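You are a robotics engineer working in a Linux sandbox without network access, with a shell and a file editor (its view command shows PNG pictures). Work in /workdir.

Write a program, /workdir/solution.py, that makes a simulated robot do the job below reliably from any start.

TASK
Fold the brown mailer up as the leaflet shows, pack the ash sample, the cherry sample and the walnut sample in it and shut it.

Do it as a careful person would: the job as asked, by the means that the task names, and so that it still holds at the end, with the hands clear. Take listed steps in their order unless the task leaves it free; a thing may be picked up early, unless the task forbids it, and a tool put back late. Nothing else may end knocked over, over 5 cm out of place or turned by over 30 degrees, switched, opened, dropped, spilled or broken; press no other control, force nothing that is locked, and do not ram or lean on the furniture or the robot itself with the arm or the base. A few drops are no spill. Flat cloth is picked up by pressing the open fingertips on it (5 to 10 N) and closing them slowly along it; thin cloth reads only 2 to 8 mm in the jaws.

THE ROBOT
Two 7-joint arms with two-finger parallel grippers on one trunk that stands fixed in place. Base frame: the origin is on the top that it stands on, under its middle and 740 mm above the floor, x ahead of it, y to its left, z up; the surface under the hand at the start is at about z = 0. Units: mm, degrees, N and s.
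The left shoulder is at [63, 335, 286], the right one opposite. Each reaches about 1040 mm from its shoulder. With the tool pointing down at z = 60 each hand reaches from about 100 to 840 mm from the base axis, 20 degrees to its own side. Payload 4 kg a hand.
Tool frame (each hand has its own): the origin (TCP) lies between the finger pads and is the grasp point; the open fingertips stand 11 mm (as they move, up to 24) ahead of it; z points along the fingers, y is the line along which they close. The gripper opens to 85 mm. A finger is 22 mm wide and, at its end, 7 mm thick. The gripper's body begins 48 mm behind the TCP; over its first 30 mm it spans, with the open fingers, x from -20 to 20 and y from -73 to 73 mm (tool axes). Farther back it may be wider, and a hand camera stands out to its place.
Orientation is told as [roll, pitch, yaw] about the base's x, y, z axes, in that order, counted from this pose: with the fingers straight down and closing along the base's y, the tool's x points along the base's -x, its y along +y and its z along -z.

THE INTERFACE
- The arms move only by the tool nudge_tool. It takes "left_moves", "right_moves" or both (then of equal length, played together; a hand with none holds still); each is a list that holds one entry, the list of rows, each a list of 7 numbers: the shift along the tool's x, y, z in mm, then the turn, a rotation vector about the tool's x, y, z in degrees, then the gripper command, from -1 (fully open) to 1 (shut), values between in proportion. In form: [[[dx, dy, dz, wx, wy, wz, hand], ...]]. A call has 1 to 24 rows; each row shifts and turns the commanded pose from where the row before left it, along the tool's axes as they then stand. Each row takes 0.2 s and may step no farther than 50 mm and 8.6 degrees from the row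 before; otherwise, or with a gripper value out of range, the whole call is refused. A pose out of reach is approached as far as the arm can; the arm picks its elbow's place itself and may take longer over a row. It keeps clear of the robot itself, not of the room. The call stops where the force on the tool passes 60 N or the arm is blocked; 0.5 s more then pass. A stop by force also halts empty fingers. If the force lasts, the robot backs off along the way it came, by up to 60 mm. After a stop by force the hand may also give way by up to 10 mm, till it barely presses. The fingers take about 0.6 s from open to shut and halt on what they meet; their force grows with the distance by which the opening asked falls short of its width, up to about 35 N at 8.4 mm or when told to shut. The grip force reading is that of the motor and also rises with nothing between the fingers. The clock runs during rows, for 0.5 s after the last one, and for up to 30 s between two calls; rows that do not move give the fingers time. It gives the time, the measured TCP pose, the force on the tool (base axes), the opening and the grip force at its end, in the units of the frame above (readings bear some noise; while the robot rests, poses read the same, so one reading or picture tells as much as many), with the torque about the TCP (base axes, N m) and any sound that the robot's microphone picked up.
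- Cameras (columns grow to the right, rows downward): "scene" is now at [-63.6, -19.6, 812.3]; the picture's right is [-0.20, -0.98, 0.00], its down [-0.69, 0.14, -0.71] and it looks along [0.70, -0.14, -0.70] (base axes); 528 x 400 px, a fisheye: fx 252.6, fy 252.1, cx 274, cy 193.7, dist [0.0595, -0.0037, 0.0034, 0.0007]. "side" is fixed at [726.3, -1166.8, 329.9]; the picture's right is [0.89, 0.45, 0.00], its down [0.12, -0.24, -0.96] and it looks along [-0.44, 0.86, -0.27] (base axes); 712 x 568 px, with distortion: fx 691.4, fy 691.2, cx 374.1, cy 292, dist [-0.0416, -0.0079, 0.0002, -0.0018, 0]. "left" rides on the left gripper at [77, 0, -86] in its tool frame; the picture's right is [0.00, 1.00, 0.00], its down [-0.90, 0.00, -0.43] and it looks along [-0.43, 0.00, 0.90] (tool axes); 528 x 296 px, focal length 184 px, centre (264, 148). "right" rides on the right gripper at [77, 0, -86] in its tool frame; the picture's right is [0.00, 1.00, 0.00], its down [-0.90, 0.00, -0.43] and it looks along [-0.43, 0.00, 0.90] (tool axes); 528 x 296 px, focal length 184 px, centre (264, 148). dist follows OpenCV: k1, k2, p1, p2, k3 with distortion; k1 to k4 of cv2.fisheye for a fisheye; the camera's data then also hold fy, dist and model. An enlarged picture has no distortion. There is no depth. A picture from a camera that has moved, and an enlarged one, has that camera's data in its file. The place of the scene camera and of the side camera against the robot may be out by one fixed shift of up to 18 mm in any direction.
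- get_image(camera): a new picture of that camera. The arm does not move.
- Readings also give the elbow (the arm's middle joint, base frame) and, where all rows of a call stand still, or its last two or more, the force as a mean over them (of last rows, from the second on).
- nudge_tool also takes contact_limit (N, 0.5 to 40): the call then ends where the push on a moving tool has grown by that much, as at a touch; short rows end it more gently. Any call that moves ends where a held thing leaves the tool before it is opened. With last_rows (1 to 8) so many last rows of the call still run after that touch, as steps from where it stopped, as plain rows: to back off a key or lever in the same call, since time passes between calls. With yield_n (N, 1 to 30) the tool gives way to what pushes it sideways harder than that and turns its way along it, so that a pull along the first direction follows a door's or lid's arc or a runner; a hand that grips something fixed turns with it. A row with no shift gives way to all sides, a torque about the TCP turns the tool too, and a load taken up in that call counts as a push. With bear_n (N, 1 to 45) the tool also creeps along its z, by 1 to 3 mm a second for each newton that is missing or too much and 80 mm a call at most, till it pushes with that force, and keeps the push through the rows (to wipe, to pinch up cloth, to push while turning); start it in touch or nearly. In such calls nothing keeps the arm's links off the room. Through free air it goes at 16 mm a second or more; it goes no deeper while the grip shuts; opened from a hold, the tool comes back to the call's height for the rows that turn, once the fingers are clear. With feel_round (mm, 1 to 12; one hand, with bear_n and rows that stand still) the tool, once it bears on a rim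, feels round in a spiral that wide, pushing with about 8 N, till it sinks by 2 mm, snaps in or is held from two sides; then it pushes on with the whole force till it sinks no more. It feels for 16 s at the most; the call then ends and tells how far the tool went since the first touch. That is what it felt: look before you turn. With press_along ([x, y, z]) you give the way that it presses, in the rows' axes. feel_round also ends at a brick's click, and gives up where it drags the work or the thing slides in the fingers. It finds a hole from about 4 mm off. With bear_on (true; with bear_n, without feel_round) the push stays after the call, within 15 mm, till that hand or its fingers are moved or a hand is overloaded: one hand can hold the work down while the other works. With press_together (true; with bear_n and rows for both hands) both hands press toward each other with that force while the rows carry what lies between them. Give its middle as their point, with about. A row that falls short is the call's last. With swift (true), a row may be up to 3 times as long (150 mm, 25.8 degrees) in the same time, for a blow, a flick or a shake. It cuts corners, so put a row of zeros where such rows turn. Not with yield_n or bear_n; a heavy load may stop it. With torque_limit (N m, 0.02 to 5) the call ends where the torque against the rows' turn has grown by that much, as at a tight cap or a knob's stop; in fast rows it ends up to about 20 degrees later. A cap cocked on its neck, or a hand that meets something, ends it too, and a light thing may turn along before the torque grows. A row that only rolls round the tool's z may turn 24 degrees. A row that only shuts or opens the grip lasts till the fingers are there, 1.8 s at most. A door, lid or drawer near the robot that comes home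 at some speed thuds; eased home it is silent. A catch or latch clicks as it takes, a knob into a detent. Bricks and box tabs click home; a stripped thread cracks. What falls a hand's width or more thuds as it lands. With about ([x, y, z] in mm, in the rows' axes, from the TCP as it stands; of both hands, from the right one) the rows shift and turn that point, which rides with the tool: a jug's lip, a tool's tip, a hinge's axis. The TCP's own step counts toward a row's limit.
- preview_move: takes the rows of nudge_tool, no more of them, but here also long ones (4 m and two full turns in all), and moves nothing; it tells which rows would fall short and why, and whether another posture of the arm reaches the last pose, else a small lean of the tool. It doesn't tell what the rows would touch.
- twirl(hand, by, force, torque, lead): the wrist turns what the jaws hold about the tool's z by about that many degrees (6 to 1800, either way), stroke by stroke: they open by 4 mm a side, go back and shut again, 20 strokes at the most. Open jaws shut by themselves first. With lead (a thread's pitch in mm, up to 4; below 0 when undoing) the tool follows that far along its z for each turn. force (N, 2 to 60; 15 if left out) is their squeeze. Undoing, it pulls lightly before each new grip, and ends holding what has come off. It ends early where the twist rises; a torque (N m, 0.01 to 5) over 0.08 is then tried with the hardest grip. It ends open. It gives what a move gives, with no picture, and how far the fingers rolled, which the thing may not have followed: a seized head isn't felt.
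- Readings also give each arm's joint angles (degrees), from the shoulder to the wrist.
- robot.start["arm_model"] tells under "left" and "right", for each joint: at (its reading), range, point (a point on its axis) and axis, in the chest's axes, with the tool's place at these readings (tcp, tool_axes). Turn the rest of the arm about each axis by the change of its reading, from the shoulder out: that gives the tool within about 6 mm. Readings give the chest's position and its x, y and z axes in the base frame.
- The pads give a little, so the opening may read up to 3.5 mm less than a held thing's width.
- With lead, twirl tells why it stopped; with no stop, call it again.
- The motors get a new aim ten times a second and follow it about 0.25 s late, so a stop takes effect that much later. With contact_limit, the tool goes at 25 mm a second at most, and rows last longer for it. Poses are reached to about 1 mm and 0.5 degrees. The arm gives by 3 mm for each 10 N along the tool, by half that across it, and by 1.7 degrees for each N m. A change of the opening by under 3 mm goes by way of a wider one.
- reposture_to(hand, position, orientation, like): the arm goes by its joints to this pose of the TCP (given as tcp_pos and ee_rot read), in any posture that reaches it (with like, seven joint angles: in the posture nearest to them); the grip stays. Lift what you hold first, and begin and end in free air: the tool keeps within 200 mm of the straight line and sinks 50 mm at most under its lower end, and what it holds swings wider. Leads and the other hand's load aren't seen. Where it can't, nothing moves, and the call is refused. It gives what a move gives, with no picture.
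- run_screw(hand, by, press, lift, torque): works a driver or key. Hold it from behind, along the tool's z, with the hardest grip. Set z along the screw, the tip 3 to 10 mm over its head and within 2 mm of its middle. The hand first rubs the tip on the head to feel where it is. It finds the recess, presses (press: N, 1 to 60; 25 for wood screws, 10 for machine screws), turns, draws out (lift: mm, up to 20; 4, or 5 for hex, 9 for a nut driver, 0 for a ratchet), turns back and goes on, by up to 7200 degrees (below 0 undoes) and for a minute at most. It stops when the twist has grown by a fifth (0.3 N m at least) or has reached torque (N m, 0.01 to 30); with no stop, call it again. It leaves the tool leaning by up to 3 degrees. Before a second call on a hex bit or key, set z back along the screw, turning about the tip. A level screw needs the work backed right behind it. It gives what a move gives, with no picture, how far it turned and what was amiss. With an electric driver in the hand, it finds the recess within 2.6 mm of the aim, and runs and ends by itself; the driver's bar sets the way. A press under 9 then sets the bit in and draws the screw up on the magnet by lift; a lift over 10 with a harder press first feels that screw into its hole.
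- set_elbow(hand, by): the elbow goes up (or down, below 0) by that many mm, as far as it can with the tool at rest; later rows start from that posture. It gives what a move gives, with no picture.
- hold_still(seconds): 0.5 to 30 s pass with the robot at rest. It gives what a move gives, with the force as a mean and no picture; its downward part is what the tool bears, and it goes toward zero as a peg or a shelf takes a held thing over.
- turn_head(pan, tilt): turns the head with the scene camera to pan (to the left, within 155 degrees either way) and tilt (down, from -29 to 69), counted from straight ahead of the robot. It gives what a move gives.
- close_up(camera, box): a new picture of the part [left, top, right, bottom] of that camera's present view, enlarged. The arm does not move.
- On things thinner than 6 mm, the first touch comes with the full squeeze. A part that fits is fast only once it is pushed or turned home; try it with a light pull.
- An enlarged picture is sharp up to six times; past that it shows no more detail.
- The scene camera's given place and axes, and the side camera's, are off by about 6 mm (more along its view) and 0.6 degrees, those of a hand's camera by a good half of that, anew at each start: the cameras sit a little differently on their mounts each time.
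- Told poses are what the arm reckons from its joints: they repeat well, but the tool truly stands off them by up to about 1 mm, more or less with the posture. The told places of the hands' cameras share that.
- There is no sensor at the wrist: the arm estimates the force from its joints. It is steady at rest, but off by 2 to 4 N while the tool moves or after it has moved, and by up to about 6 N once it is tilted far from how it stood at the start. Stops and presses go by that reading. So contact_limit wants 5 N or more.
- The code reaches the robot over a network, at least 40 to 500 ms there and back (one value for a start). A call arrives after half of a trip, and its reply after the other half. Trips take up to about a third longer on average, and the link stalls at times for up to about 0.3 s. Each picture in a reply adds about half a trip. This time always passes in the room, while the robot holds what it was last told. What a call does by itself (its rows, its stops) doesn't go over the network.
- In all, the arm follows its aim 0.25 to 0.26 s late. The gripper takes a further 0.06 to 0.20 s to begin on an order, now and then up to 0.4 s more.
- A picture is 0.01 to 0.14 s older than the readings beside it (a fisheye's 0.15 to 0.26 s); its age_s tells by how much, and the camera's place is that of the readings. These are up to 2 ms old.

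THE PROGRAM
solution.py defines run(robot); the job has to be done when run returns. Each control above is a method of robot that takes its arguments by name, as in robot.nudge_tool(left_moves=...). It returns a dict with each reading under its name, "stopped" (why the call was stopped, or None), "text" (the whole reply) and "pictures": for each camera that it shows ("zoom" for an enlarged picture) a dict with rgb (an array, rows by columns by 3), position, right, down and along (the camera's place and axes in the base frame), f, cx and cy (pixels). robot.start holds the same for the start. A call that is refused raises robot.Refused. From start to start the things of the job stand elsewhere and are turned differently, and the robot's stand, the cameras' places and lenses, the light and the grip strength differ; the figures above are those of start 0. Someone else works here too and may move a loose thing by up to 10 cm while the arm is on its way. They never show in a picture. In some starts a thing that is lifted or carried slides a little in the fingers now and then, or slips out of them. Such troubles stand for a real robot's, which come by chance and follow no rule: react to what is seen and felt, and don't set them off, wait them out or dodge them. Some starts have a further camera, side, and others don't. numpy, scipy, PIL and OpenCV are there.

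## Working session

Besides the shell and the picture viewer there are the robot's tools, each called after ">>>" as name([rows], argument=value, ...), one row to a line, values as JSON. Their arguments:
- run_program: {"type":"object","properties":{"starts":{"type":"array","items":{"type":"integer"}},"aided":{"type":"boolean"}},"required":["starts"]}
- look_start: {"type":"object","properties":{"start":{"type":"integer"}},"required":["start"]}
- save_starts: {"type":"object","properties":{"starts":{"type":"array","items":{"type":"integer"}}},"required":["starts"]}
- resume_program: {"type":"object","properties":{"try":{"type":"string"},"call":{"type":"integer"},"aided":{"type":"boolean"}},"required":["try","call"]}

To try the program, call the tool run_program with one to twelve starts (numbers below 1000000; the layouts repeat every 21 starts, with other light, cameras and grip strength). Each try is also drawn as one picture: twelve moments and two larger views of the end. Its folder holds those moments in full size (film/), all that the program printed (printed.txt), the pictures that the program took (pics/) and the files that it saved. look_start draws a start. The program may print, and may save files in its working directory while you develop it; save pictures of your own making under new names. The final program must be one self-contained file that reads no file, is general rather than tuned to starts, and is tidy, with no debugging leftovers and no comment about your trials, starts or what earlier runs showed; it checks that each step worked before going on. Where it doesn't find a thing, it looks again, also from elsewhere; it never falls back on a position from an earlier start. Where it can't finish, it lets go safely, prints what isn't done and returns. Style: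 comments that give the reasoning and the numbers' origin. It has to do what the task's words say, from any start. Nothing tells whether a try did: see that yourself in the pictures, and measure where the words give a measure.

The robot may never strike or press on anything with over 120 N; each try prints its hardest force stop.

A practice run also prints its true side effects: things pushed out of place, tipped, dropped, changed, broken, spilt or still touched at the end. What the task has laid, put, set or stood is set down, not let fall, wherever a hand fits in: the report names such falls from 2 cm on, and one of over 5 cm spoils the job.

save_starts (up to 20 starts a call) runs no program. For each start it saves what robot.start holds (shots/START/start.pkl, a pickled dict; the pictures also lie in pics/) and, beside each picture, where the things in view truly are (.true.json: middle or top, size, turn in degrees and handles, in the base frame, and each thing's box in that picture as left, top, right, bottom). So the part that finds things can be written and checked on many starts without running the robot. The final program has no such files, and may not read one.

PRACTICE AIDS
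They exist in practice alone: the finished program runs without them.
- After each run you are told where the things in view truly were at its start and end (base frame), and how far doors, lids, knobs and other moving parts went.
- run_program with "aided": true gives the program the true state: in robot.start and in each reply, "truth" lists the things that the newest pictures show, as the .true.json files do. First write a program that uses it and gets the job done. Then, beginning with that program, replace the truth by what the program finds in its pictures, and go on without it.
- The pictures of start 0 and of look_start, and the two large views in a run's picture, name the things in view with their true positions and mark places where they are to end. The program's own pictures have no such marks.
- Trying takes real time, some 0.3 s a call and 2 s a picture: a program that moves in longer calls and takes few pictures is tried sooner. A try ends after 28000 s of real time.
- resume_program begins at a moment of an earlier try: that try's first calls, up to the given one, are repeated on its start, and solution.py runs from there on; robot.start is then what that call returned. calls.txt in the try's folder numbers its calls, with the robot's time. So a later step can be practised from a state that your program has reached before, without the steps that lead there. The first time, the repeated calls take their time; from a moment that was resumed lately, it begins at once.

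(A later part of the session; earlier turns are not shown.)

```bash
cd /workdir && cat dev/c_blank.py dev/h_model.py dev/d_steer.py dev/f_prim.py
```

```text
# ---------------------------------------------------------------- the mailer

# The mailer's own frame: u along its base, v toward the lid, origin under the base's middle.
# All measures were taken from enlarged pictures of the blank. The card is 3 thick.
HALF_OUTLINE = vec((0, -129.5), (101, -129.5), (133, -125), (157, -112), (157, -62), (173, -62), (179, -59),
                   (245, -55), (245, 55), (179, 59), (173, 62), (157, 62), (157, 112), (133, 125), (101, 127.5),
                   (101, 134), (110, 137), (125, 149), (140, 167), (152, 185), (152, 223), (93, 244.5),
                   (89, 251), (89, 295), (84, 306), (72, 311.5))
OUTLINE = np.vstack([HALF_OUTLINE, HALF_OUTLINE[:0:-1] * [-1, 1]])

# Where it is folded: both hands reach all of it, and the lid's wings clear the right arm's foot.
STATION = Frame(st(30, 440), 150)
MAST = vec(-5, 0, 0)


def densely(outline, gap):
    ends = zip(outline, np.roll(outline, -1, 0))
    return np.vstack([np.linspace(a, b, int(np.linalg.norm(b - a) / gap) + 1, endpoint=False) for a, b in ends])


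def off_segment(P, A, B):
    """Distance of the points P from the segments A-B."""
    k = np.clip(((P - A) * (B - A)).sum(-1) / ((B - A) ** 2).sum(-1), 0, 1)
    return np.linalg.norm(P - A - k[..., None] * (B - A), axis=-1)


def panels():
    """{name: (parent, a point on its crease, the crease's axis, outline)}, all as they lie in the blank."""
    def band(half, near, far):
        return [(-half, near), (half, near), (half, far), (-half, far)]

    X, Y = vec(1, 0, 0), vec(0, 1, 0)
    tree = {"base": (None, (0, 0), X, band(103, -61.5, 61.5)),
            "front": ("base", (0, -61.5), -X, band(100, -61.5, -129.5)),
            "back": ("base", (0, 61.5), X, band(100, 61.5, 130.8)),
            "lid": ("back", (0, 130.8), X, band(91.3, 130.8, 250.4)),
            "tuck": ("lid", (0, 250.4), X, [(-89, 250.4), (89, 250.4), (89, 295), (84, 306), (72, 311.5),
                                            (-72, 311.5), (-84, 306), (-89, 295)])}
    ear = vec((100, 63.5), (153, 63.5), (157, 67), (157, 112), (133, 125), (100, 127.5))
    for side in (1, -1):
        for name, parent, outline in (
                ("front ear", "front", ear * [1, -1]), ("back ear", "back", ear),
                ("wing", "lid", [(91.3, 132), (110, 137), (125, 149), (140, 167), (152, 185), (152, 223), (91.3, 245)]),
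                ("outer", "base", [(103, -62), (172.2, -62), (172.2, 62), (103, 62)]),
                ("top", ("outer", side), [(172.2, -62), (179.4, -59), (179.4, 59), (172.2, 62)]),
                ("inner", ("top", side), [(179.4, -59), (245, -55), (245, 55), (179.4, 59)])):
            outline = np.multiply(outline, [side, 1])
            tree[name, side] = (parent, outline[0], -side * Y, outline)
    return {name: (parent, vec(*point, 1.5), axis, np.array([(*p, 1.5) for p in outline]))
            for name, (parent, point, axis, outline) in tree.items()}


PANELS = panels()


def folded(frame, angles):
    """{name: (R, t)} that take each panel from the blank to its place in the room."""
    places = {None: (frame.M, frame.c)}
    for name, (parent, point, axis, _) in PANELS.items():
        (R, t), bend = places[parent], turn(axis, angles.get(name, 0))
        places[name] = (R @ bend, t + R @ (point - bend @ point))
    del places[None]
    return places


# ---------------------------------------------------------------- steering the flat blank

# A fingertip grips the card no better than the table does, so the blank cannot be dragged by
# pressing on it. Two fingertips in opposite notches of its outline hold it captive without any
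# force. Each notch: its corner, and the headings in which its two edges face.
NOTCHES = {"front": ((157, -62), (0, -90)), "back": ((157, 62), (0, 90)),
           "wing": ((98.5, 127.7), (85, -51)), "tuck": ((91, 245), (0, 70))}
OPPOSITE = [("back", "front"), ("tuck", "front"), ("wing", "front"), ("wing", "wing"), ("tuck", "wing")]
CAGES = sorted({pair[::order] for a, b in OPPOSITE for side in (1, -1) for order in (1, -1)
                for pair in [((a, side), (b, -side))]})
PIVOT = vec(0, 53, 0)    # middle of the smallest circle round the blank


def notch(name, side, out=0, tip_heading=None):
    """Where the middle of the shut tips (22 by 13) stands in a notch, or `out` mm before that."""
    corner, faces = NOTCHES[name]
    normals = np.array([toward(a)[:2] * [side, 1] for a in faces])
    if tip_heading is None:
        clear = [12, 12]
    else:
        clear = 1 + 11 * abs(normals @ toward(tip_heading)[:2]) + 6.5 * abs(normals @ toward(tip_heading + 90)[:2])
    return vec(*(np.multiply(corner, [side, 1]) + np.linalg.solve(normals, clear) + out * unit(normals.sum(0))), 0)


def needed_lean(hand, P):
    """Degrees by which the wrist must lean toward its shoulder (below 0: away) to put the tips at P."""
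    d = np.linalg.norm((P - SHOULDER[hand])[..., :2], axis=-1)
    return np.degrees(np.arcsin(np.clip((d - np.clip(d, 275, 705)) / (WRIST_TO_TCP + TIP), -1, 1)))


def tips_at(P, R):
    """The pose that puts the middle of the shut fingertips over P and their lowest corner at its height."""
    lowest = min((R @ vec(x, y, TIP))[2] for x in (-10, 10) for y in (-6, 6))
    return P - vec(*(R[:2, 2] * TIP), lowest), R, 0


def reaching(hand, P, camera_side):
    """Shut fingertips at P, as upright as the arm's reach allows."""
    return tips_at(P, tool(camera_side, unit((SHOULDER[hand] - P) * [1, 1, 0]), needed_lean(hand, P)))


class Route:
    """Cost to the station from every pose on a grid (back, along, yaw), for every cage."""
    STEP, SWING, NEW_CAGE = 15., 7.5, 12.

    def __init__(self, leaflet_foot):
        goal = STATION.out(PIVOT)
        self.axes = [goal @ BACK + self.STEP * np.arange(-13, 4), goal @ ALONG + self.STEP * np.arange(-9, 12),
                     STATION.yaw + np.arange(0, 360, self.SWING)]
        back, along, yaw = np.meshgrid(*self.axes, indexing="ij")
        pivots = back[..., None] * BACK + along[..., None] * ALONG
        c, s = cos(yaw)[..., None], sin(yaw)[..., None]

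        def placed(point):
            u, v = point[0] - PIVOT[0], point[1] - PIVOT[1]
            return pivots + c * vec(u, v, 0) + s * vec(-v, u, 0)

        def gap(P, Q):
            return np.linalg.norm((P - Q)[..., :2], axis=-1)

        # Tight poses and leaning hands are dear but not barred, so that any start can be left.
        room = np.min([np.minimum(leaflet_foot - placed(p) @ BACK, gap(placed(p), MAST) - 60)
                       for p in densely(OUTLINE, 40)], axis=0)
        foot = {h: SHOULDER[h] * [1, 1, 0] for h in HANDS}
        tolls = []
        for cage in CAGES:
            L, R = (placed(notch(*n, out=10)) for n in cage)
            lean = np.maximum(needed_lean("left", L), -needed_lean("right", R))
            free = ((lean < 16) & (gap(R, foot["right"]) < 700) & (gap(L, MAST) > 170)
                    & (np.maximum(L @ BACK, R @ BACK) < leaflet_foot - 55)
                    # 165: a hand with its camera beside the other arm's links
                    & (off_segment(L, foot["right"], R) > 165) & (off_segment(R, foot["left"], L) > 200)
                    & (off_segment(foot["right"], foot["left"], L) > 165))
            tolls.append(np.where(free, 1 + lean / 6 + np.where(room > 15, 0, 25 - room), np.inf))
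        self.toll = np.array(tolls, np.float32)
        self.moves = [m for m in np.ndindex(3, 3, 3) if m != (1, 1, 1)]
        self.cost, before = np.full(self.toll.shape, np.inf, np.float32), None
        self.cost[:, 13, 9, 0] = np.where(np.isfinite(self.toll[:, 13, 9, 0]), 0, np.inf)
        while not np.array_equal(self.cost, before):
            before = self.cost
            cost = np.minimum(before, self.onward().min(0))
            self.cost = np.where(np.isfinite(self.toll), np.minimum(cost, cost.min(0) + self.NEW_CAGE), np.inf)

    def onward(self):
        """The cost by way of each neighbouring pose."""
        wide = np.pad(self.cost, [(0, 0), (1, 1), (1, 1), (0, 0)], constant_values=np.inf)
        wide, n = np.pad(wide, [(0, 0)] * 3 + [(1, 1)], "wrap"), self.cost.shape
        return np.array([wide[:, i:i + n[1], j:j + n[2], k:k + n[3]] + math.hypot(i - 1, j - 1, k - 1) * self.toll
                         for i, j, k in self.moves])

    def frame(self, cell):
        back, along, yaw = (axis[i] for axis, i in zip(self.axes, cell))
        return Frame(st(back, along) - turn(UP, yaw) @ PIVOT, yaw)

    def strokes(self, blank):
        """[(cage, poses)] that take the blank to the station."""
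        P = blank.out(PIVOT)
        back, along, yaw = np.meshgrid(*self.axes, indexing="ij")
        off = np.sqrt(((back - P @ BACK) ** 2 + (along - P @ ALONG) ** 2) / self.STEP ** 2
                      + (wrap(yaw - blank.yaw) / self.SWING) ** 2)
        entry = np.where(off < 1.5, self.cost.min(0) + 3 * off, np.inf)    # by way of a grid pose close by
        if not np.isfinite(entry.min()):
            raise Trouble("the mailer lies where the hands cannot steer it")
        cell = np.unravel_index(entry.argmin(), entry.shape)
        onward, strokes = self.onward(), []
        while not strokes or self.cost[(slice(None), *cell)].min() > 0:
            cage, poses = self.cost[(slice(None), *cell)].argmin(), [self.frame(cell)]
            while 0 < self.cost[(cage, *cell)] > onward[(slice(None), cage, *cell)].min() - 1e-3:
                i, j, k = self.moves[onward[(slice(None), cage, *cell)].argmin()]
                cell = (cell[0] + i - 1, cell[1] + j - 1, (cell[2] + k - 1) % len(self.axes[2]))
                poses.append(self.frame(cell))
            strokes.append((CAGES[cage], poses if strokes else [blank] + poses))
        return strokes


CAMERA_SIDE = -30    # heading of both hand cameras while steering: away from shoulders and leaflet


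def stroke(rig, cage, poses):
    """Closes the cage round the blank, takes it through the poses and opens the cage again."""
    def ways(steps):
        return {h: [reaching(h, blank.out(notch(*n, out, CAMERA_SIDE - blank.yaw)) + z * UP, toward(CAMERA_SIDE))
                    for blank, out, z in steps] for h, n in zip(HANDS, cage)}

    # The tips' corners are rounded, so they must graze the table to meet the card squarely.
    rig.move(ways([(poses[0], 22, 70), (poses[0], 22, 8)]))
    rig.move(ways([(poses[0], 22, -.2), (poses[0], 0, -.2)]), step=8)
    rig.move(ways([(blank, 0, -.2) for blank in poses[1:]]), step=22)
    rig.move(ways([(poses[-1], 8, 1), (poses[-1], 8, 70)]))


# ---------------------------------------------------------------- folding: the single moves

# Corners of the two shut fingertips, from the middle of their end face (tool axes).
TIP_CORNERS = np.array([(a * x, b * y, z) for x, y, z in ((9, 6.5, 0), (11, 6.5, -3), (8, 12.6, -7))
                        for a in (1, -1) for b in (1, -1)])


def ahead(opening):
    """How far the tips stand ahead of the TCP: they swing on 57 mm links (11 open, 23.8 shut)."""
    return np.sqrt(57.15 ** 2 - (opening / 2 - 6.2) ** 2) - 33


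def pad_at(P, out, camera_side, lean, opening):
    """The pose that puts the end of the outer finger's pad at P; the fingers part along `out`."""
    R = tool(camera_side, out, lean)
    return P - R @ vec(0, np.sign(R[:, 1] @ out) * opening / 2, ahead(opening)), R, opening


class Crease:
    """A point on a crease, the way its panel lies when flat, and the way it rises."""

    def __init__(self, point, flat, rise=UP):
        self.point, self.flat, self.rise = point, flat, rise

    def way(self, angle):
        return self.flat * cos(angle) + self.rise * sin(angle)

    def push(self, angle, radius, R):
        """The pose in which the shut tips touch the panel's outer face."""
        normal = self.way(angle + 90)
        tip = self.point + radius * self.way(angle) - (1.5 + (TIP_CORNERS @ R.T @ normal).max()) * normal
        return tip - TIP * R[:, 2], R, 0

    def angle(self, p, R):
        """The panel's angle while the shut tips push it."""
        angles = np.arange(0, 180, .25)
        gaps = [abs((self.push(a, 0, R)[0] - p) @ self.way(a + 90)) for a in angles]
        return angles[np.argmin(gaps)]


def hold_down(rig, hand, P, R, over, force=30):
    """Presses the shut tips on the card at P, coming down from `over` mm above."""
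    p = tips_at(P, R)[0]
    rig.move({hand: [(p + over * UP, R, 0), (p + 12 * UP, R)]})
    rig.to(hand, p - 2 * UP, step=6)
    rig.call("nudge_tool", **{hand + "_moves": [[[0, 0, 0, 0, 0, 0, 1]] * 4]},
             bear_n=force, bear_on=True, press_along=(R.T @ -UP).tolist())


def lift_off(rig, hand, height, way=UP):
    rig.by(hand, 25 * way)
    rig.aim[hand] = rig.pose(hand)    # the press had shifted the aim
    rig.by(hand, (height - 25) * way)


def pry(rig, hand, crease, length, camera_side, angle, squeeze=10):
    """Lifts a flat panel by friction on its cut edge; no fingertip can get under it.
    It takes 5 N on the edge, that is 4.5 mm of the arm's give; 7 mm leaves a margin."""
    def at(r, z):    # leant by 6 degrees, the inner finger clears the card
        return pad_at(crease.point * [1, 1, 0] + crease.flat * r + z * UP, crease.flat, camera_side, 6, 50)

    def give(along):
        return (rig.pose(hand)[0] - rig.aim[hand][0]) @ along

    rig.move({hand: [at(length + 10, 45), at(length + 10, 6), at(length + 7, 2)]})
    r = length - squeeze
    rig.move({hand: [at(length + 5, -1.5), at(r, -1.5)]}, step=4)
    for _ in range(3):
        if give(crease.flat) > squeeze - 1.5:
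            break
        r -= squeeze - give(crease.flat)
        rig.move({hand: [at(r, -1.5)]}, step=4)
    shift = r + squeeze - length
    rig.say(f'edge give {give(crease.flat):.1f} shift {shift:.1f}', [hand]) #dev
    radius = lambda a: length - np.interp(a, (25, 60), (squeeze, 5))    # less squeeze as the pad comes to bear the panel
    rig.move({hand: [at(shift + radius(a) * cos(a), radius(a) * sin(a)) for a in np.arange(0, angle + 1, 5)]}, rest=5)
    rig.say(f'lifted give {give(crease.way(angle)):.1f}', [hand]) #dev
    top = (length + 4) * sin(angle)
    return at, top


def sweep(rig, hand, crease, radius, first, last, R, sink=0):
    """Pushes a panel round its crease and holds it there while the crease takes its set."""
    axes = R if callable(R) else lambda a: R

    def at(a):
        p, R, w = crease.push(a, radius, axes(min(a, last)))
        return p - sink * (a - first) / (last - first) * UP, R, w

    rig.move({hand: [at(a) for a in np.linspace(first, last, int((last - first) / 10) + 2)]}, step=20)
    aim = last
    for _ in range(3):    # the arm gives
        short = last - crease.angle(*rig.pose(hand))
        rig.say(f'short {short:.1f}', [hand]) #dev
        if short < 1.5 or aim > last + 15:
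            break
        aim += short
        rig.move({hand: [at(aim)]})
    rig.call("hold_still", seconds=9)
    return at
```

```bash
cd /workdir && cat dev/g_fold.py dev/i_shut.py
```

```text
# ---------------------------------------------------------------- folding: walls, ears and sides

def scoop(rig, hand, crease, camera_side, start, radii, last, lean):
    """Raises a whole chain of panels with the open pad, from under its pried-up end."""
    def at(a, r, lean_now=None):
        return pad_at(crease.point + r * crease.way(a), crease.flat, camera_side,
                      lean - a / 4 if lean_now is None else lean_now, 50)

    def low(r, z):
        return pad_at(crease.point * [1, 1, 0] + r * crease.flat + z * UP, crease.flat, camera_side, lean, 50)

    rig.move({hand: [low(start + 15, 45), low(start + 10, 8)]})
    rig.move({hand: [low(radii[0], 8)] + [at(a, np.interp(a, (10, last), radii)) for a in np.linspace(10, last, 12)]},
             step=20, rest=5)
    return at


def front_wall(rig, B):
    U, V, hand = B.U, B.V, "left"
    lk = lambda t: rig.look(t, at=(0, 0, 60), half=200) #dev
    rig.expect(['front']) #dev
    hold_down(rig, "right", B(-75, 50, 3), tool(-U, V, 20), 70)
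    rig.to(hand, B(120, -140, 100))
    at, top = pry(rig, hand, Crease(B(-70, -61.5, 1.5), -V), 68, -U, 80)
    rig.move({hand: [at(25, top), at(75, top + 10)]})
    crease, R = Crease(B(55, -61.5, 1.5), -V), tool(-U, -V, 15)
    rig.move({hand: [(B(55, -150, 105), R, 0), crease.push(20, 82, R)]})
    sweep(rig, hand, crease, 52, 25, 146, R)
    lk('front') #dev
    rig.move({hand: [crease.push(a, 56, R) for a in range(135, 65, -13)] + [(B(55, -110, 130), R)]})
    lift_off(rig, "right", 100)
    lk('free') #dev


def back_wall(rig, B):
    U, V, hand = B.U, B.V, "right"
    lk = lambda t: rig.look(t, at=(0, 90, 100), half=260) #dev
    rig.expect(['back','lid','tuck',('wing',1),('wing',-1)],angles={'front':90,('front ear',1):-22,('front ear',-1):-22}) #dev
    rig.to(hand, B(-70, 290, 110))
    hold_down(rig, "left", B(-50, -20, 3), tool(-V, -V, 9), 110)
    at, top = pry(rig, hand, Crease(B(-55, 250.4, 1.5), V), 61, -U, 70, squeeze=7)
    rig.move({hand: [at(30, top), at(80, top)]})
    crease = Crease(B(-60, 61.5, 1.5), V)
    at = scoop(rig, hand, crease, -U, 250, (212, 200), 85, 45)

    def R(a):
        return tool(-U, V, 55 - max(a - 30, 0) / 12)

    rig.move({hand: [at(70, 215), at(55, 245), at(42, 285, 45), crease.push(22, 285, R(0)), crease.push(12, 200, R(0))]})
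    rig.move({hand: [crease.push(18, 110, R(0)), crease.push(32, 62, R(0))]}, step=25)
    crease = Crease(B(-70, 61.5, 1.5), V)
    sweep(rig, hand, crease, 52, 42, 151, R)
    lk('back') #dev
    rig.move({hand: [crease.push(a, 55, R(a)) for a in range(135, 55, -13)] + [crease.push(15, 170, R(0))]})
    rig.expect(angles={'back':84,'lid':-39,'tuck':26,('back ear',1):-31,('back ear',-1):-31}) #dev
    lk('free') #dev


def ear(rig, hand, B, side, end):
    out, inward = side * B.U, -end * B.V
    lk = lambda t: rig.look(t, at=(side * 110, 0, 60), half=190) #dev
    name = ("back ear" if end > 0 else "front ear", side); rig.expect([name]) #dev
    crease = Crease(B(side * 100, end * 62.3, 32), out, inward)

    def R(a):
        slant = np.interp(a, (50, 150), (5, 38 if end > 0 else 17))
        way = out * cos(slant) + inward * sin(slant)
        roll = 0 if end > 0 else np.interp(a, (20, 110), (0, 90))
        return tool(turn(UP, -side * roll) @ way, way, np.interp(a, (100, 150), (44, 36)))

    def fork(a, r):
        across = R(0)[:, 1] * np.sign(R(0)[:, 1] @ inward)
        return crease.point + r * crease.way(a) + (max(a, 0) / 7 - 15) * UP + 23 * across - ahead(50) * R(0)[:, 2], R(0), 50

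    def outside(pose, far, up=0):
        return (pose[0] + far * out + up * UP, *pose[1:])

    rig.move({hand: [outside(fork(-47, 56), 75, 30), outside(fork(-47, 56), 40), fork(-47, 56)]})
    rig.move({hand: [fork(a, 46) for a in range(-30, 61, 15)]}, rest=5)
    rig.move({hand: [fork(35, 48), outside(fork(20, 48), 50), outside(crease.push(0, 48, R(0)), 45), crease.push(0, 48, R(0))]})
    lk('behind') #dev
    at = sweep(rig, hand, crease, 44, 10, 154, R, sink=14)
    lk('ear') #dev
    rig.move({hand: [at(a) for a in range(140, 70, -13)] + [outside(at(75), 85, 20)]})
    rig.expect(angles={name: 90}) #dev
    lk('free') #dev


def on_side(raised, curled, reach):
    """(inward, up) of the point on the inner wall's outer face that lies `reach` from its crease,
    while the outer wall is `raised` and the two creases of the top are `curled` in all."""
    parts = ((69.2, raised), (7.2, raised + curled / 2), (reach, raised + curled), (1.5, raised + curled - 90))
    return vec(0, 1.5) + sum(length * vec(-cos(a), sin(a)) for length, a in parts)


def side_wall(rig, hand, B, side):
    out, camera_side = side * B.U, -B.V
    lk = lambda t: rig.look(t, at=(side * 110, 0, 60), half=170) #dev
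    rig.expect([(n,side) for n in('outer','top','inner')]) #dev
    at, top = pry(rig, hand, Crease(B(side * 175.8, 0, 1.5), out), 69, camera_side, 72, squeeze=8)
    rig.move({hand: [at(32, top), at(90, top)]})
    lk('pried') #dev

    def outer(point, lean, opening=50):
        return pad_at(B(side * (103 - point[0]), 0, point[1]), out, camera_side, lean, opening)

    def inner(point, lean, opening=50):
        return outer(point - opening * vec(cos(lean), sin(lean)), lean, opening)

    rig.move({hand: [outer((-165, 45), 30), outer((-150, 14), 34)]})
    curl = [outer(on_side(raised, 40 + .73 * raised, 31), 36 - raised / 4) for raised in np.linspace(10, 76, 9)]
    rig.move({hand: [outer((-112, 14), 36)] + curl}, step=20, rest=10)
    lk('scooped') #dev
    rig.move({hand: curl[:2:-1] + [outer((-85, 80), 20), outer((-85, 135), 20), inner((-115, 145), 25), inner((-100, 84), 38)]})
    lk('outside') #dev
    rig.move({hand: [inner(on_side(raised, raised + 10, 31), 42) for raised in range(25, 76, 10)]}, step=15)
    lk('up') #dev
    for way in ([(82, 92, 49), (90, 100, 46)], [(90, 115, 44), (90, 130, 43), (90, 145, 41)]):
        poses = []
        for raised, curled, height in way:
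            low = vec(-1.5 - height * cos(raised), height)
            across = on_side(raised, curled, 31) - low
            poses.append(outer(low, heading(across), np.linalg.norm(across)))
        rig.move({hand: poses}, step=10, swing=5)
        lk(f'roll{curled}'); rig.say('roll', [hand]) #dev
    rig.move({hand: [outer((-1.5, 36), 0, 22), outer((-3.6, 31), 0, 16)]}, step=5)
    rig.expect(angles={(n,side):90 for n in('outer','top','inner')}) #dev


def lock_side(rig, hand, B, side):
    out, other, heard = side * B.U, HANDS[hand == "left"], rig.heard
    def lk(t): rig.say(t+' g%.0f'%rig.now[hand+'_gripper_force']); rig.look(t,at=(side*90,0,60),half=150) #dev
    rig.expect([(n,side) for n in('outer','top','inner','front ear','back ear')]) #dev
    if rig.opening[hand] > 12: #dev
        R = tool(-B.V, B.V, 15)
        rig.move({hand: [(B(side * 99.4, 26, 26) - ahead(16) * R[:, 2], R, 16)]}, step=6, swing=4)
        rig.to(hand, rig.aim[hand][0], opening=10, rest=3)
        lift_off(rig, other, 95)
    lk('pinch') #dev
    R = tool(-B.V, -B.V, 31 - 5 * side)
    p = tips_at(B(side * 97, -45, 76) + out * ((rig.pose(hand)[0] - B.c) @ out - 99.4), R)[0]
    rig.move({other: [(p + 25 * UP - 20 * B.V - 130 * out, R), (p + 16 * UP - 20 * B.V, R), (p + 8 * UP, R)]})
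    rig.to(other, p - UP, step=4)
    for force, opening in ((20, 10), (32, 10), (38, 10), (38, 0), (38, 9), (42, 0), (42, 9), (44, 4), (44, 10)):
        if opening != rig.opening[hand]:
            rig.to(hand, rig.aim[hand][0], opening=opening, rest=5)
        if rig.heard == heard:
            back = -1.6 * np.clip((rig.pose(other)[0] - p) @ out + (force < 35), -3, 3) * R.T @ out
            rig.call("nudge_tool", **{other + "_moves": [[[*(back / 4).tolist(), 0, 0, 0, 1]] * 4 + [[0] * 6 + [1]] * 3]},
                     bear_n=force, bear_on=True, press_along=(R.T @ -UP).tolist())
        lk('press%d' % force) #dev
        if rig.heard > heard:
            break
    lift_off(rig, other, 70, unit(UP - B.V / 2))
    if rig.heard == heard:
        raise Trouble("the tabs of a side wall did not click home")


def slide(rig, hand, B, goal):
    """Slides the box to the goal by what the hand has hold of."""
    p, R = rig.aim[hand]
    frames = [Frame(B.c + k * (goal.c - B.c), B.yaw + k * wrap(goal.yaw - B.yaw)) for k in np.linspace(0, 1, 7)[1:]]
    rig.move({hand: [(F.out(B.local(p)) + UP, F.M @ B.M.T @ R) for F in frames]}, step=16, swing=4)


# ---------------------------------------------------------------- packing and shutting

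def gripping(P, camera_side, opening=48):
    """The upright pose that has the fingertips at P while they stand at that opening."""
    return P + ahead(opening) * UP, tool(camera_side)


def pack(rig, sample, B, u, depth):
    hand = "right"
    side = max((sample.U, -sample.U), key=lambda d: d @ toward(-15))
    p, R = gripping(sample(0, 0, 16 - depth), side)
    rig.move({hand: [(p + 130 * UP, R, 78), (p + 20 * UP, R)]})
    rig.to(hand, p, step=10)
    rig.grip(hand, 0)
    rig.say('gripped', [hand]) #dev
    rig.by(hand, 115 * UP, step=25)
    p, R = gripping(B(np.sign(u) * 28, 6, 19 - depth), -B.V)
    rig.move({hand: [(p + 105 * UP, R), (p + 15 * UP, R)]}, step=30)
    rig.to(hand, p, step=4)
    rig.say('down', [hand]) #dev
    rig.to(hand, p, opening=53, rest=3)
    if u:
        def tips(at, z):
            return tips_at(B(np.sign(u) * at, 6, z), R)
        rig.move({hand: [(p + 24 * UP, R), tips(-7, 32), tips(-7, 32), tips(-7, 12.5)]}, step=12)
        rig.move({hand: [tips(abs(u) - 24 - 6.7, 12.5), tips(20, 14)]}, step=6)
    rig.by(hand, 110 * UP)
    rig.look('packed', at=(0, 0, 30), half=170, cam='scene') #dev


def anchor(rig, hand, B, side, v=-18, opening=50):
    """Holds the box by pressing on the outer corner of a side wall's ridge, clear of the lid."""
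    out = side * B.U
    R = tool(out, out, 35)
    p = B(side * 104.5, v, 72) - R @ vec(-3, 0, ahead(opening))
    rig.move({hand: [(p + 50 * out + 50 * UP, R, opening), (p - 12 * R[:, 2], R)]})
    rig.to(hand, p, step=4)
    rig.call("nudge_tool", **{hand + "_moves": [[[0, 0, 0, 0, 0, 0, 1 - opening / 42.5]] * 4]},
             bear_n=25, bear_on=True, press_along=(R.T @ -unit(UP + out / 4)).tolist())
    rig.say('anchor', [hand]) #dev


def lid_crease(B):
    return Crease(B(0, 67.5, 70.5), B.V)


def wing(rig, hand, B, side, lid):
    out, crease = side * B.U, lid_crease(B)
    lk = lambda t: (rig.say(t, [hand]), rig.look(t, at=(side * 60, 70, 130), half=170)) #dev
    rig.expect([('wing', side)]) #dev

    def at(lid, bend, slant, back=0):
        across = out * cos(slant) - B.V * sin(slant)
        way = out * sin(slant) + B.V * cos(slant)
        R = tool(way, way, 42)
        front = 45 * vec(cos(bend), sin(bend)) + 1.5 * vec(sin(bend), -cos(bend))
        opening = (front[1] + 1.5) / sin(slant)
        behind = crease.point + 70 * crease.way(lid) - (1.5 + back) * crease.way(lid + 90) \
            + (91.3 + front[0] - opening * cos(slant)) * out
        return behind + opening / 2 * across - R @ vec(-10, 0, ahead(opening)), R, opening

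    first = at(lid, 45, 32, 45)
    rig.move({hand: [(first[0] + 90 * out + 40 * UP, *first[1:]), (first[0] + 70 * out, *first[1:]), first]})
    lk('under') #dev
    rig.expect([('wing', side), 'lid', 'tuck']) #dev
    rig.move({hand: [at(a, 45 + 20 * k, 32 + 13 * k) for k, a in zip(np.linspace(0, 1, 6), np.linspace(lid, 90, 6))]}, step=14)
    lk('up') #dev
    rig.expect([('wing', side), 'lid'], angles={'lid': 5}) #dev
    roll = [at(90, bend, slant) for bend, slant in ((78, 50), (90, 55), (105, 62), (120, 70), (137, 79), (153, 88))]
    rig.move({hand: roll}, step=8, swing=4)
    lk('rolled') #dev
    rig.call("hold_still", seconds=9)
    rig.move({hand: roll[-2:0:-1] + [at(90, 72, 47), at(70, 65, 45), at(45, 65, 45, 10)]}, step=12, swing=5)
    rig.expect(angles={'lid': -30, ('wing', side): 90}) #dev
    rig.by(hand, 90 * out + 20 * UP)
    lk('free') #dev


def bend_tuck(rig, hand, B, u, lid, tuck):
    crease = lid_crease(B)
    lk = lambda t: (rig.say(t, [hand]), rig.look(t, at=(0, 110, 140), half=190)) #dev
    rig.expect(['tuck', 'lid']) #dev

    def at(lid, tuck, reach, opening):
        way = crease.way(lid + tuck)
        return (crease.point + u * B.U + 119.6 * crease.way(lid) + (reach + TIP) * way,
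                tool(-B.V, -B.V, lid + tuck - 90), opening)

    rig.move({hand: [at(lid, tuck, 85, 70), at(lid, tuck, 28, 70)]})
    rig.grip(hand, 0)
    lk('fork') #dev
    rig.move({hand: [at(lid + k * (36 - lid), tuck + k * (104 - tuck), 28, 0) for k in np.linspace(0, 1, 9)]}, step=15, swing=6)
    lk('bent') #dev
    rig.move({hand: [at(36 + k * (lid - 36), 104 - k * 48, 28, 0) for k in np.linspace(0, 1, 6)]}, step=15, swing=6)
    rig.grip(hand, 50)
    rig.move({hand: [at(lid, 56, 90, 50)]})
    rig.expect(angles={'tuck': 56}) #dev
    lk('free') #dev


def shut_lid(rig, hand, B, u, lid):
    crease = lid_crease(B)
    lk = lambda t: (rig.say(t, [hand]), rig.look(t, at=(0, 20, 100), half=190)) #dev
    rig.expect(['tuck', 'lid', ('wing', 1), ('wing', -1)]) #dev

    def at(lid, tuck, lean, opening, reach=34, off=0):
        P = (crease.point + u * B.U + 119.6 * crease.way(lid) + reach * crease.way(lid + tuck)
             - (1.5 + off) * crease.way(lid + tuck + 90))
        R = tool(-B.U if hand == "right" else B.U, -B.V, lean)
        return P - R @ vec(0, np.sign(R[:, 1] @ -B.V) * opening / 2, ahead(opening)), R, opening

    first = at(lid - 12, 56, 0, 30, off=18)
    rig.move({hand: [(first[0] + 50 * UP + 20 * B.V, *first[1:]), first]})
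    rig.move({hand: [at(a, 58, 0, 30, off=max(0, 110 - a) / 5) for a in np.linspace(lid, 105, 6)]}, step=15)
    lk('forward') #dev
    rig.move({hand: [at(115, 72, 0, 40), at(125, 86, 4, 48), at(135, 96, 10, 52), at(144, 102, 16, 54)]}, step=8, swing=4)
    lk('curled') #dev
    rig.move({hand: [at(151, 103, 20, 54), at(158, 99, 24, 54)]}, step=5, swing=3)
    lk('entered') #dev
    R = rig.aim[hand][1]
    rear = rig.aim[hand][0] + R @ vec(0, np.sign(R[:, 1] @ B.V) * 27, ahead(54))
    radius = np.linalg.norm((rear - crease.point - u * B.U))
    rig.say(f'rear radius {radius:.0f}', [hand]) #dev

    def press(lid, lean, opening):
        P = crease.point + u * B.U + radius * crease.way(lid) - 1.5 * crease.way(lid + 90)
        R = tool(-B.U if hand == "right" else B.U, -B.V, lean)
        return P - R @ vec(0, np.sign(R[:, 1] @ B.V) * opening / 2, ahead(opening)), R, opening

    rig.move({hand: [press(160, 20, 72), press(168, 14, 80), press(180, 8, 80), press(184, 8, 80)]}, step=5, swing=3)
    lk('pressed') #dev
    rig.call("hold_still", seconds=9)
    rig.by(hand, 60 * UP, step=10)
    lk('shut') #dev
```

```bash
cd /workdir && cat dev/z_dev.py dev/e8.py dev/e18.py dev/e21.py dev/e22.py dry.py
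```

```text
import os, traceback, builtins
from PIL import Image
def variant():
    for k in range(100):
        try: os.close(os.open(f'/tmp/var_{RUNID}_{k}',os.O_CREAT|os.O_EXCL)); return k
        except FileExistsError: pass
def print(*a):
    with open('log.txt','a') as f: f.write(' '.join(str(x) for x in a)+'\n')
def dproject(cam,P):
    d=np.asarray(P,float)-np.array(cam['position'])
    x=d@np.array(cam['right']); y=d@np.array(cam['down']); z=d@np.array(cam['along'])
    a,b=x/z,y/z
    if cam.get('model')=='fisheye':
        r=np.hypot(x,y)+1e-9; th=np.arctan2(r,z); k=cam['dist']
        td=th*(1+k[0]*th**2+k[1]*th**4+k[2]*th**6+k[3]*th**8)
        a,b=x/r*td,y/r*td
    return cam['cx']+cam['f']*a,cam['cy']+cam.get('fy',cam['f'])*b
class Dev(Rig):
    def __init__(s,robot):
        s.truth={}; s.n=0; s.cams={}; s.B=None; s.ncall=0
        super().__init__(robot); s.note(robot.start)
    def note(s,r):
        if r.get('truth'): s.fresh=[t['name'] for t in r['truth']]
        for t in (r.get('truth') or []): s.truth[t['name']]=t
    def call(s,control,**a):
        r=super().call(control,**a); s.note(r); s.ncall+=1
        for l in r['text'].split('\n'):
            if any(w in l.lower() for w in('click','thud','sound','crack','hear')): print('   SOUND',l[:150])
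        return r
    def say(s,tag,hands=HANDS,q=False):
        f=lambda v:' '.join(f'{x:.1f}' for x in v)
        B=s.B or Frame((0,0),0)
        print(tag,f"#{s.ncall} t{s.now['clock']:.0f}",' | '.join(f"{h[0]} {f(B.local(s.pose(h)[0]))} F {f(s.force(h)@B.M)} w{s.width(h):.0f}"+(f" q{np.round(s.now[h+'_joint angles']).astype(int).tolist()}" if q else '') for h in hands))
    def save(s,c,tag):
        s.n+=1
        im=c['rgb'].copy(); cv2.putText(im,tag,(4,16),0,.55,(255,255,0),2)
        Image.fromarray(im).save(f's{s.n:02d}_{tag}.png')
        import pickle; pickle.dump(dict(cam={k:v for k,v in c.items() if k!='rgb'},poses={h:(*s.pose(h),s.width(h)) for h in HANDS},truth=dict(s.truth)),open(f's{s.n:02d}_{tag}.pkl','wb'))
    def pic(s,cam,tag=None):
        c=s.call('get_image',camera=cam)['pictures'][cam]
        if tag: s.save(c,tag)
        return c
    def look(s,tag,at=(0,0,60),half=260,cam='side'):
        if cam not in s.cams: s.cams[cam]=s.robot.start.get('pictures',{}).get(cam) or s.pic(cam)
        c=s.cams[cam]; P=s.B(*at)
        u,v=dproject(c,P); k=c['f']*half/np.linalg.norm(P-c['position'])
        H,W=c['rgb'].shape[:2]
        box=[int(max(0,u-k)),int(max(0,v-k*H/W)),int(min(W,u+k)),int(min(H,v+k*H/W))]
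        z=s.call('close_up',camera=cam,box=box)['pictures']['zoom']
        s.save(z,tag); s.angles(tag)
    def angles(s,tag=''):
        if 'brown mailer' not in s.truth: return
        ab=lambda n:''.join(w[0].upper() if w in('left','right') else w[:3] for w in n.split()[2:] if w not in('wall','flap'))
        m=s.truth['brown mailer']; d=s.B.local(vec(*m['centre']))
        print('  >',tag,' '.join(f"{ab(n)}={t['now']:.0f}"+('' if n in s.fresh else '?') for n,t in s.truth.items() if 'now' in t and abs(t['now'])>1.5),f"| box {d[0]:.0f} {d[1]:.0f} {d[2]:.0f} yaw {wrap(m['yaw']-s.B.yaw):.0f} tilt {m['tilt']}")
    def expect(s,skip=(),**a):
        if type(s.robot).__name__=='Mock': s.robot.expect(skip,a)
    def truebox(s,expect=None):
        if expect is not None:
            s.B=expect
            if type(s.robot).__name__=='Mock': s.robot.setbox(expect)
            s.look('box')
        t=s.truth['brown mailer']; s.B=Frame(t['centre'],t['yaw']); return s.B
def run(robot):
    try: main(Dev(robot))
    except Exception: print(traceback.format_exc()[-900:])
np.set_printoptions(precision=1,suppress=True)
def tostation(b):
    b.move({h:[(b.aim[h][0]*[1,1,0]+340*UP,b.aim[h][1],0)] for h in HANDS})
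    for h,p in (('right',st(0,600)),('left',st(100,280))):
        b.posture(h,p+320*UP,tool(toward(CAMERA_SIDE)))
    route=Route(225)
    for i in range(6):
        B=b.truebox()
        if np.linalg.norm(B.c-STATION.c)<12 and abs(wrap(B.yaw-STATION.yaw))<4: break
        cage,poses=route.strokes(B)[0]
        stroke(b,cage,poses); b.B=poses[-1]; b.say(str(cage),q=True); b.look('stroke')
def main(b):
    B=b.truebox(STATION)
    b.move({'right':[(b.aim['right'][0]+30*UP,tool(-B.U),0),(B(-75,120,110),tool(-B.U))]})
    front_wall(b,B); B=b.truebox(); back_wall(b,B); B=b.truebox()
    lift_off(b,'left',25); hold_down(b,'left',B(65,-5,3),tool(-B.V,-B.V,8),22)
    b.to('right',B(-260,200,80)); b.look('moved'); b.say('EARS')
    ear(b,'right',B,-1,1); ear(b,'right',B,-1,-1); b.say('SIDE')
    side_wall(b,'right',b.truebox(),-1)
    b.grip('right',30); b.by('right',80*UP); b.look('free')
import os
S2=eval(os.environ.get('S2','(22,557,119)'))
STATION2=Frame(st(*S2[:2]),S2[2])
SW=float(os.environ.get('SW',0))
def main(b):
    mock=type(b.robot).__name__=='Mock'
    if mock:
        B=b.truebox(STATION); b.posture('left',tips_at(B(65,-5,3),tool(-B.V,-B.V,8))[0],tool(-B.V,-B.V,8),20); b.grip('left',0); b.posture('right',B(-99.4,0,54),tool(-B.V)); b.grip('right',10)
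        b.expect(angles={'front':82,('front ear',1):-22,'back':82,'lid':-39,'tuck':26,('back ear',1):-31,**{(n,-1):90 for n in('outer','top','inner','front ear','back ear')}},skip=[(n,-1) for n in('outer','top','inner','front ear','back ear')])
    B=b.truebox(STATION); b.grip('right',16)
    lock_side(b,'right',B,-1); b.grip('right',0); B=b.truebox(B)
    b.move({'left':[(B(-30,-110,170),b.aim['left'][1]),(B(150,-110,200),tool(-B.V))]})
    b.expect(list(PANELS)); slide(b,'right',B,STATION2); B=b.truebox(STATION2)
    b.grip('right',34); b.by('right',-85*b.aim['right'][1][:,2]); b.look('let go'); B=b.truebox()
    b.expect()
    b.to('right',B(-70,0,135),tool(-B.U)); hold_down(b,'right',B(-55,0,3),tool(-B.U),95)
    b.posture('left',B(230,40,130),tool(B.U,B.U,40),SW); b.say('EARS',q=True)
    ear(b,'left',B,1,1); b.say('q',q=True); ear(b,'left',B,1,-1); b.say('SIDE',q=True); B=b.truebox()
    b.to('left',B(240,-10,110),tool(-B.V,B.U,6))
    side_wall(b,'left',B,1); b.say('LOCK',q=True); lock_side(b,'left',b.truebox(),1); b.say('q',q=True)
    b.to('right',B(-150,-40,170),tool(-B.V))
    b.grip('left',34); b.by('left',-85*b.aim['left'][1][:,2]); b.look('free')
import os
STATION2=Frame(st(22,557),119)
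S3=eval(os.environ.get('S3','(55,560,95)')); STATION3=Frame(st(*S3[:2]),S3[2])
def tang(b,n,d):
    return d if type(b.robot).__name__=='Mock' else b.truth['brown mailer '+n]['now']
def lidang(b,d): return tang(b,'back wall',85)+tang(b,'lid',d)
def main(b):
    mock=type(b.robot).__name__=='Mock'
    if mock:
        B=b.truebox(STATION2); R=tool(-B.V,B.V,15); b.posture('left',B(99.4,32,50),R); b.grip('left',10); b.posture('right',B(-51,0,108),tool(-B.U)); b.grip('right',0)
        b.expect(angles={'front':85,'back':85,'lid':-44,'tuck':26,**{(n,s):90 for n in('outer','top','inner','front ear','back ear') for s in(1,-1)}})
    B=b.truebox(STATION2); b.opening['left']=10; b.opening['right']=0
    lock_side(b,'left',B,1); b.grip('left',0)
    b.move({'right':[(B(-60,-50,170),tool(-B.V)),(B(-230,-20,170),tool(-B.U))]})
    B=b.truebox(B); b.expect(list(PANELS)); slide(b,'left',B,STATION3); B=b.truebox(STATION3)
    b.grip('left',34); b.by('left',-85*b.aim['left'][1][:,2]); b.expect(); b.posture('left',B(230,-10,170),tool(B.U,B.U,35),10); b.say('PACK',q=True)
    b.pic('scene'); B=b.truebox()
    for name,u,depth in(('ash',57.5,11),('cherry',-57.5,11),('walnut',0,8)):
        t=b.truth[name+' sample']; pack(b,Frame(t['centre'],t['yaw']),B,u,depth)
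    b.pic('right','packed'); B=b.truebox()
    for n in('ash','cherry','walnut'): print(n,B.local(b.truth[n+' sample']['centre']),wrap(b.truth[n+' sample']['yaw']-B.yaw))
    b.to('right',B(-230,60,150),tool(-B.U,-B.U,20)); b.say('WINGS',q=True)
    anchor(b,'left',B,1); B=b.truebox(B)
    wing(b,'right',B,-1,lidang(b,-44)); b.say('q',q=True); B=b.truebox()
    lift_off(b,'left',70,unit(UP+B.U)); b.to('right',B(-190,-10,130),tool(-B.U,-B.U,35)); anchor(b,'right',B,-1); B=b.truebox(B)
    wing(b,'left',B,1,lidang(b,-30)); b.say('q',q=True); B=b.truebox()
    lift_off(b,'right',70,unit(UP-B.U)); b.to('left',B(190,-10,130),tool(B.U,B.U,35)); anchor(b,'left',B,1); B=b.truebox(B); b.say('TUCK')
    b.to('right',B(-120,60,300),tool(-B.V))
    bend_tuck(b,'right',B,0,lidang(b,-30),tang(b,'tuck flap',26)); b.say('q',q=True); B=b.truebox()
    b.to('right',b.aim['right'][0]+10*UP,tool(-B.U))
    shut_lid(b,'right',B,30,lidang(b,-30)); b.say('q',q=True)
    lift_off(b,'left',70,unit(UP+B.U)); b.call('hold_still',seconds=5); b.look('end',at=(0,0,50),half=170)
"""kinematic dry run of solution.py: python3 dry.py start [station]"""
import sys,os,pickle,copy,runpy,tempfile,numpy as np
from scipy.spatial.transform import Rotation as Rot
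sys.path.insert(0,'/workdir/dev'); from util import truth
G=runpy.run_path('/workdir/solution.py')
import coll; coll.load(G); C=os.environ.get('C')
class Refused(Exception): pass
class Mock:
    Refused=Refused
    def __init__(s,n,station):
        s.start=pickle.load(open(f'/workdir/shots/{n}/start.pkl','rb')); s.tr=truth(n)
        if station: s.tr['brown mailer'].update(centre=list(G['STATION'].c),yaw=G['STATION'].yaw)
        s.start['truth']=list(s.tr.values()); s.r={k:v for k,v in s.start.items() if k not in('pictures','truth')}
        s.r.update(stopped=None,text='')
        s.P={h:[np.array(s.r[h+'_tcp_pos'],float),G['FINGERS_DOWN'].copy()] for h in('left','right')}; s.bad=set(); s.n=0; s.flip={}; s.q={}
    def setbox(s,F): s.tr['brown mailer'].update(centre=list(F.c),yaw=F.yaw)
    ang={}; skip=(); near={}
    def expect(s,skip,a):
        s.skip=skip; s.ang.update(a.pop('angles',{})); s.ang.update(a)
    worst={}; k=0
    def collide(s,hands):
        if os.environ.get('R'):
            s.k+=1
            if s.k%3 or s.n<int(os.environ['R']): return
            poses={h:(*s.P[h],s.r[h+'_gripper_width']) for h in s.P}; o=coll.robot_clear(poses)
            for h in hands:
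                P=np.vstack(list(coll.world(*poses[h]).values())); P=P[P[:,2]<270]
                if len(P): o[h,'leaflet']=((222+.58*P[:,2]-P@G['BACK'])*.87).min()
                if h in s.q: o[h,'joint']=G['spare'](s.q[h])+20; o[h,'wall']=380-coll.fk(h,s.q[h])[2][1]@G['BACK']-30
            for k,v in o.items():
                if v<s.worst.get(k,(40,))[0]: s.worst[k]=(v,s.n+1)
        if not C or not int(C.split('-')[0])<=s.n+1<=int(C.split('-')[1]): return
        t=s.tr['brown mailer']; F=G['Frame'](t['centre'],t['yaw']); poses={h:(*s.P[h],s.r[h+'_gripper_width']) for h in s.P}
        o={k:v for k,v in coll.robot_clear(poses).items() if v<25}
        for h in hands: o.update({(h[0],*k):v for k,v in coll.clear(*poses[h],F,s.ang,s.skip,7).items() if not(k[0] in('tip','finger') and k[1] in('base',))})
        for k,v in o.items(): s.near[k]=min(v,s.near.get(k,99))
    def reply(s,**k):
        if s.near:
            import traceback; fr=[f for f in traceback.extract_stack() if f.filename.endswith('solution.py') and f.name not in('call','move','to','by','run','grip')]
            print('#%d'%(s.n+1),'/'.join(f.name for f in fr[1:]),'; '.join(' '.join(str(x).replace("'",'') for x in k)+' %.0f'%v for k,v in s.near.items())); s.near={}
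        s.n+=1
        for h,(p,R) in s.P.items():
            s.r[h+'_tcp_pos']=list(p); s.r[h+'_ee_rot']=list(Rot.from_matrix(R@G['FINGERS_DOWN']).as_euler('xyz',degrees=True))
            if h in s.q: s.r[h+'_joint angles']=list(s.q[h]); s.r[h+'_elbow']=list(coll.fk(h,s.q[h])[2][1])
        return dict(s.r,**k)
    def chk(s,h,like=None):
        p,R=s.P[h]
        if like is not None: s.q[h]=np.array(like,float)
        if h not in s.q: s.q[h]=np.array(s.start[h+'_joint angles'],float)
        q,err=coll.ik(h,s.q[h],p,R); s.q[h]=q; m=G['spare'](q); coll.Q[h]=q
        E=coll.fk(h,q)[2][1]; e=E@G['BACK']; s.emax=max(getattr(s,'emax',0),e)
        if (m<2 or err>1 or e>335) and (s.n,h) not in s.bad and not os.environ.get('R'): s.bad.add((s.n,h)); print('DRY call',s.n+1,h,'margin',round(m),'err',round(err),'elbow s',round(e),p.round(),q.round(),'wrist dist',round(np.linalg.norm(p-309.5*R[:,2]-G['SHOULDER'][h])))
    def nudge_tool(s,left_moves=None,right_moves=None,contact_limit=None,**k):
        stop=None
        ms={h:m[0] for h,m in(('left',left_moves),('right',right_moves)) if m}; n=len(next(iter(ms.values()))); assert 1<=n<=24
        for i in range(n):
            for h,m in ms.items():
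                r=np.array(m[i]); assert np.linalg.norm(r[:3])<=50.01 and (np.linalg.norm(r[3:6])<=8.61 or abs(r[5])<=24 and np.linalg.norm(r[:5])<1e-6) and abs(r[6])<=1,r
                p,R=s.P[h]; s.r[h+'_gripper_width']=(1-r[6])*42.5
                for f in((.33,.67,1) if C and np.linalg.norm(r[:3])>12 else (1,)):
                    s.P[h]=[p+f*R@r[:3],R@Rot.from_rotvec(f*np.radians(r[3:6])).as_matrix()]; s.collide([h])
                s.chk(h)
        s.r['clock']+=.2*n+.7
        return s.reply(stopped=stop,text='click' if k.get('bear_n',0)>35 else '')
    def reposture_to(s,hand,position,orientation,like=None):
        s.P[hand]=[np.array(position),Rot.from_euler('xyz',orientation,degrees=True).as_matrix()@G['FINGERS_DOWN']]; s.chk(hand,like); s.r['clock']+=5; return s.reply()
    def get_image(s,camera): return s.reply(pictures={camera:copy.deepcopy(s.start['pictures'][camera])},truth=list(s.tr.values()))
    def close_up(s,camera,box): return s.reply(pictures={'zoom':copy.deepcopy(s.start['pictures'][camera])},truth=list(s.tr.values()))
    def hold_still(s,seconds): return s.reply()
    def set_elbow(s,hand,by): return s.reply()
    def turn_head(s,pan,tilt): return s.reply()
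os.chdir(tempfile.mkdtemp()); m=Mock(int(sys.argv[1]),len(sys.argv)>2); G['run'](m)
if os.path.exists('log.txt'):
    t=open('log.txt').read(); print(t if os.environ.get('V') else t[t.index('Traceback'):] if 'Traceback' in t else t[-600:] if 'File "' in t else 'ok')
print('calls',m.n,'clock',round(m.r['clock']),'elbow s max',round(getattr(m,'emax',0)))
if m.worst: print('WORST (joint+20, wall-30)','; '.join('%s %.0f #%d'%(' '.join(k),*v) for k,v in m.worst.items()))
```

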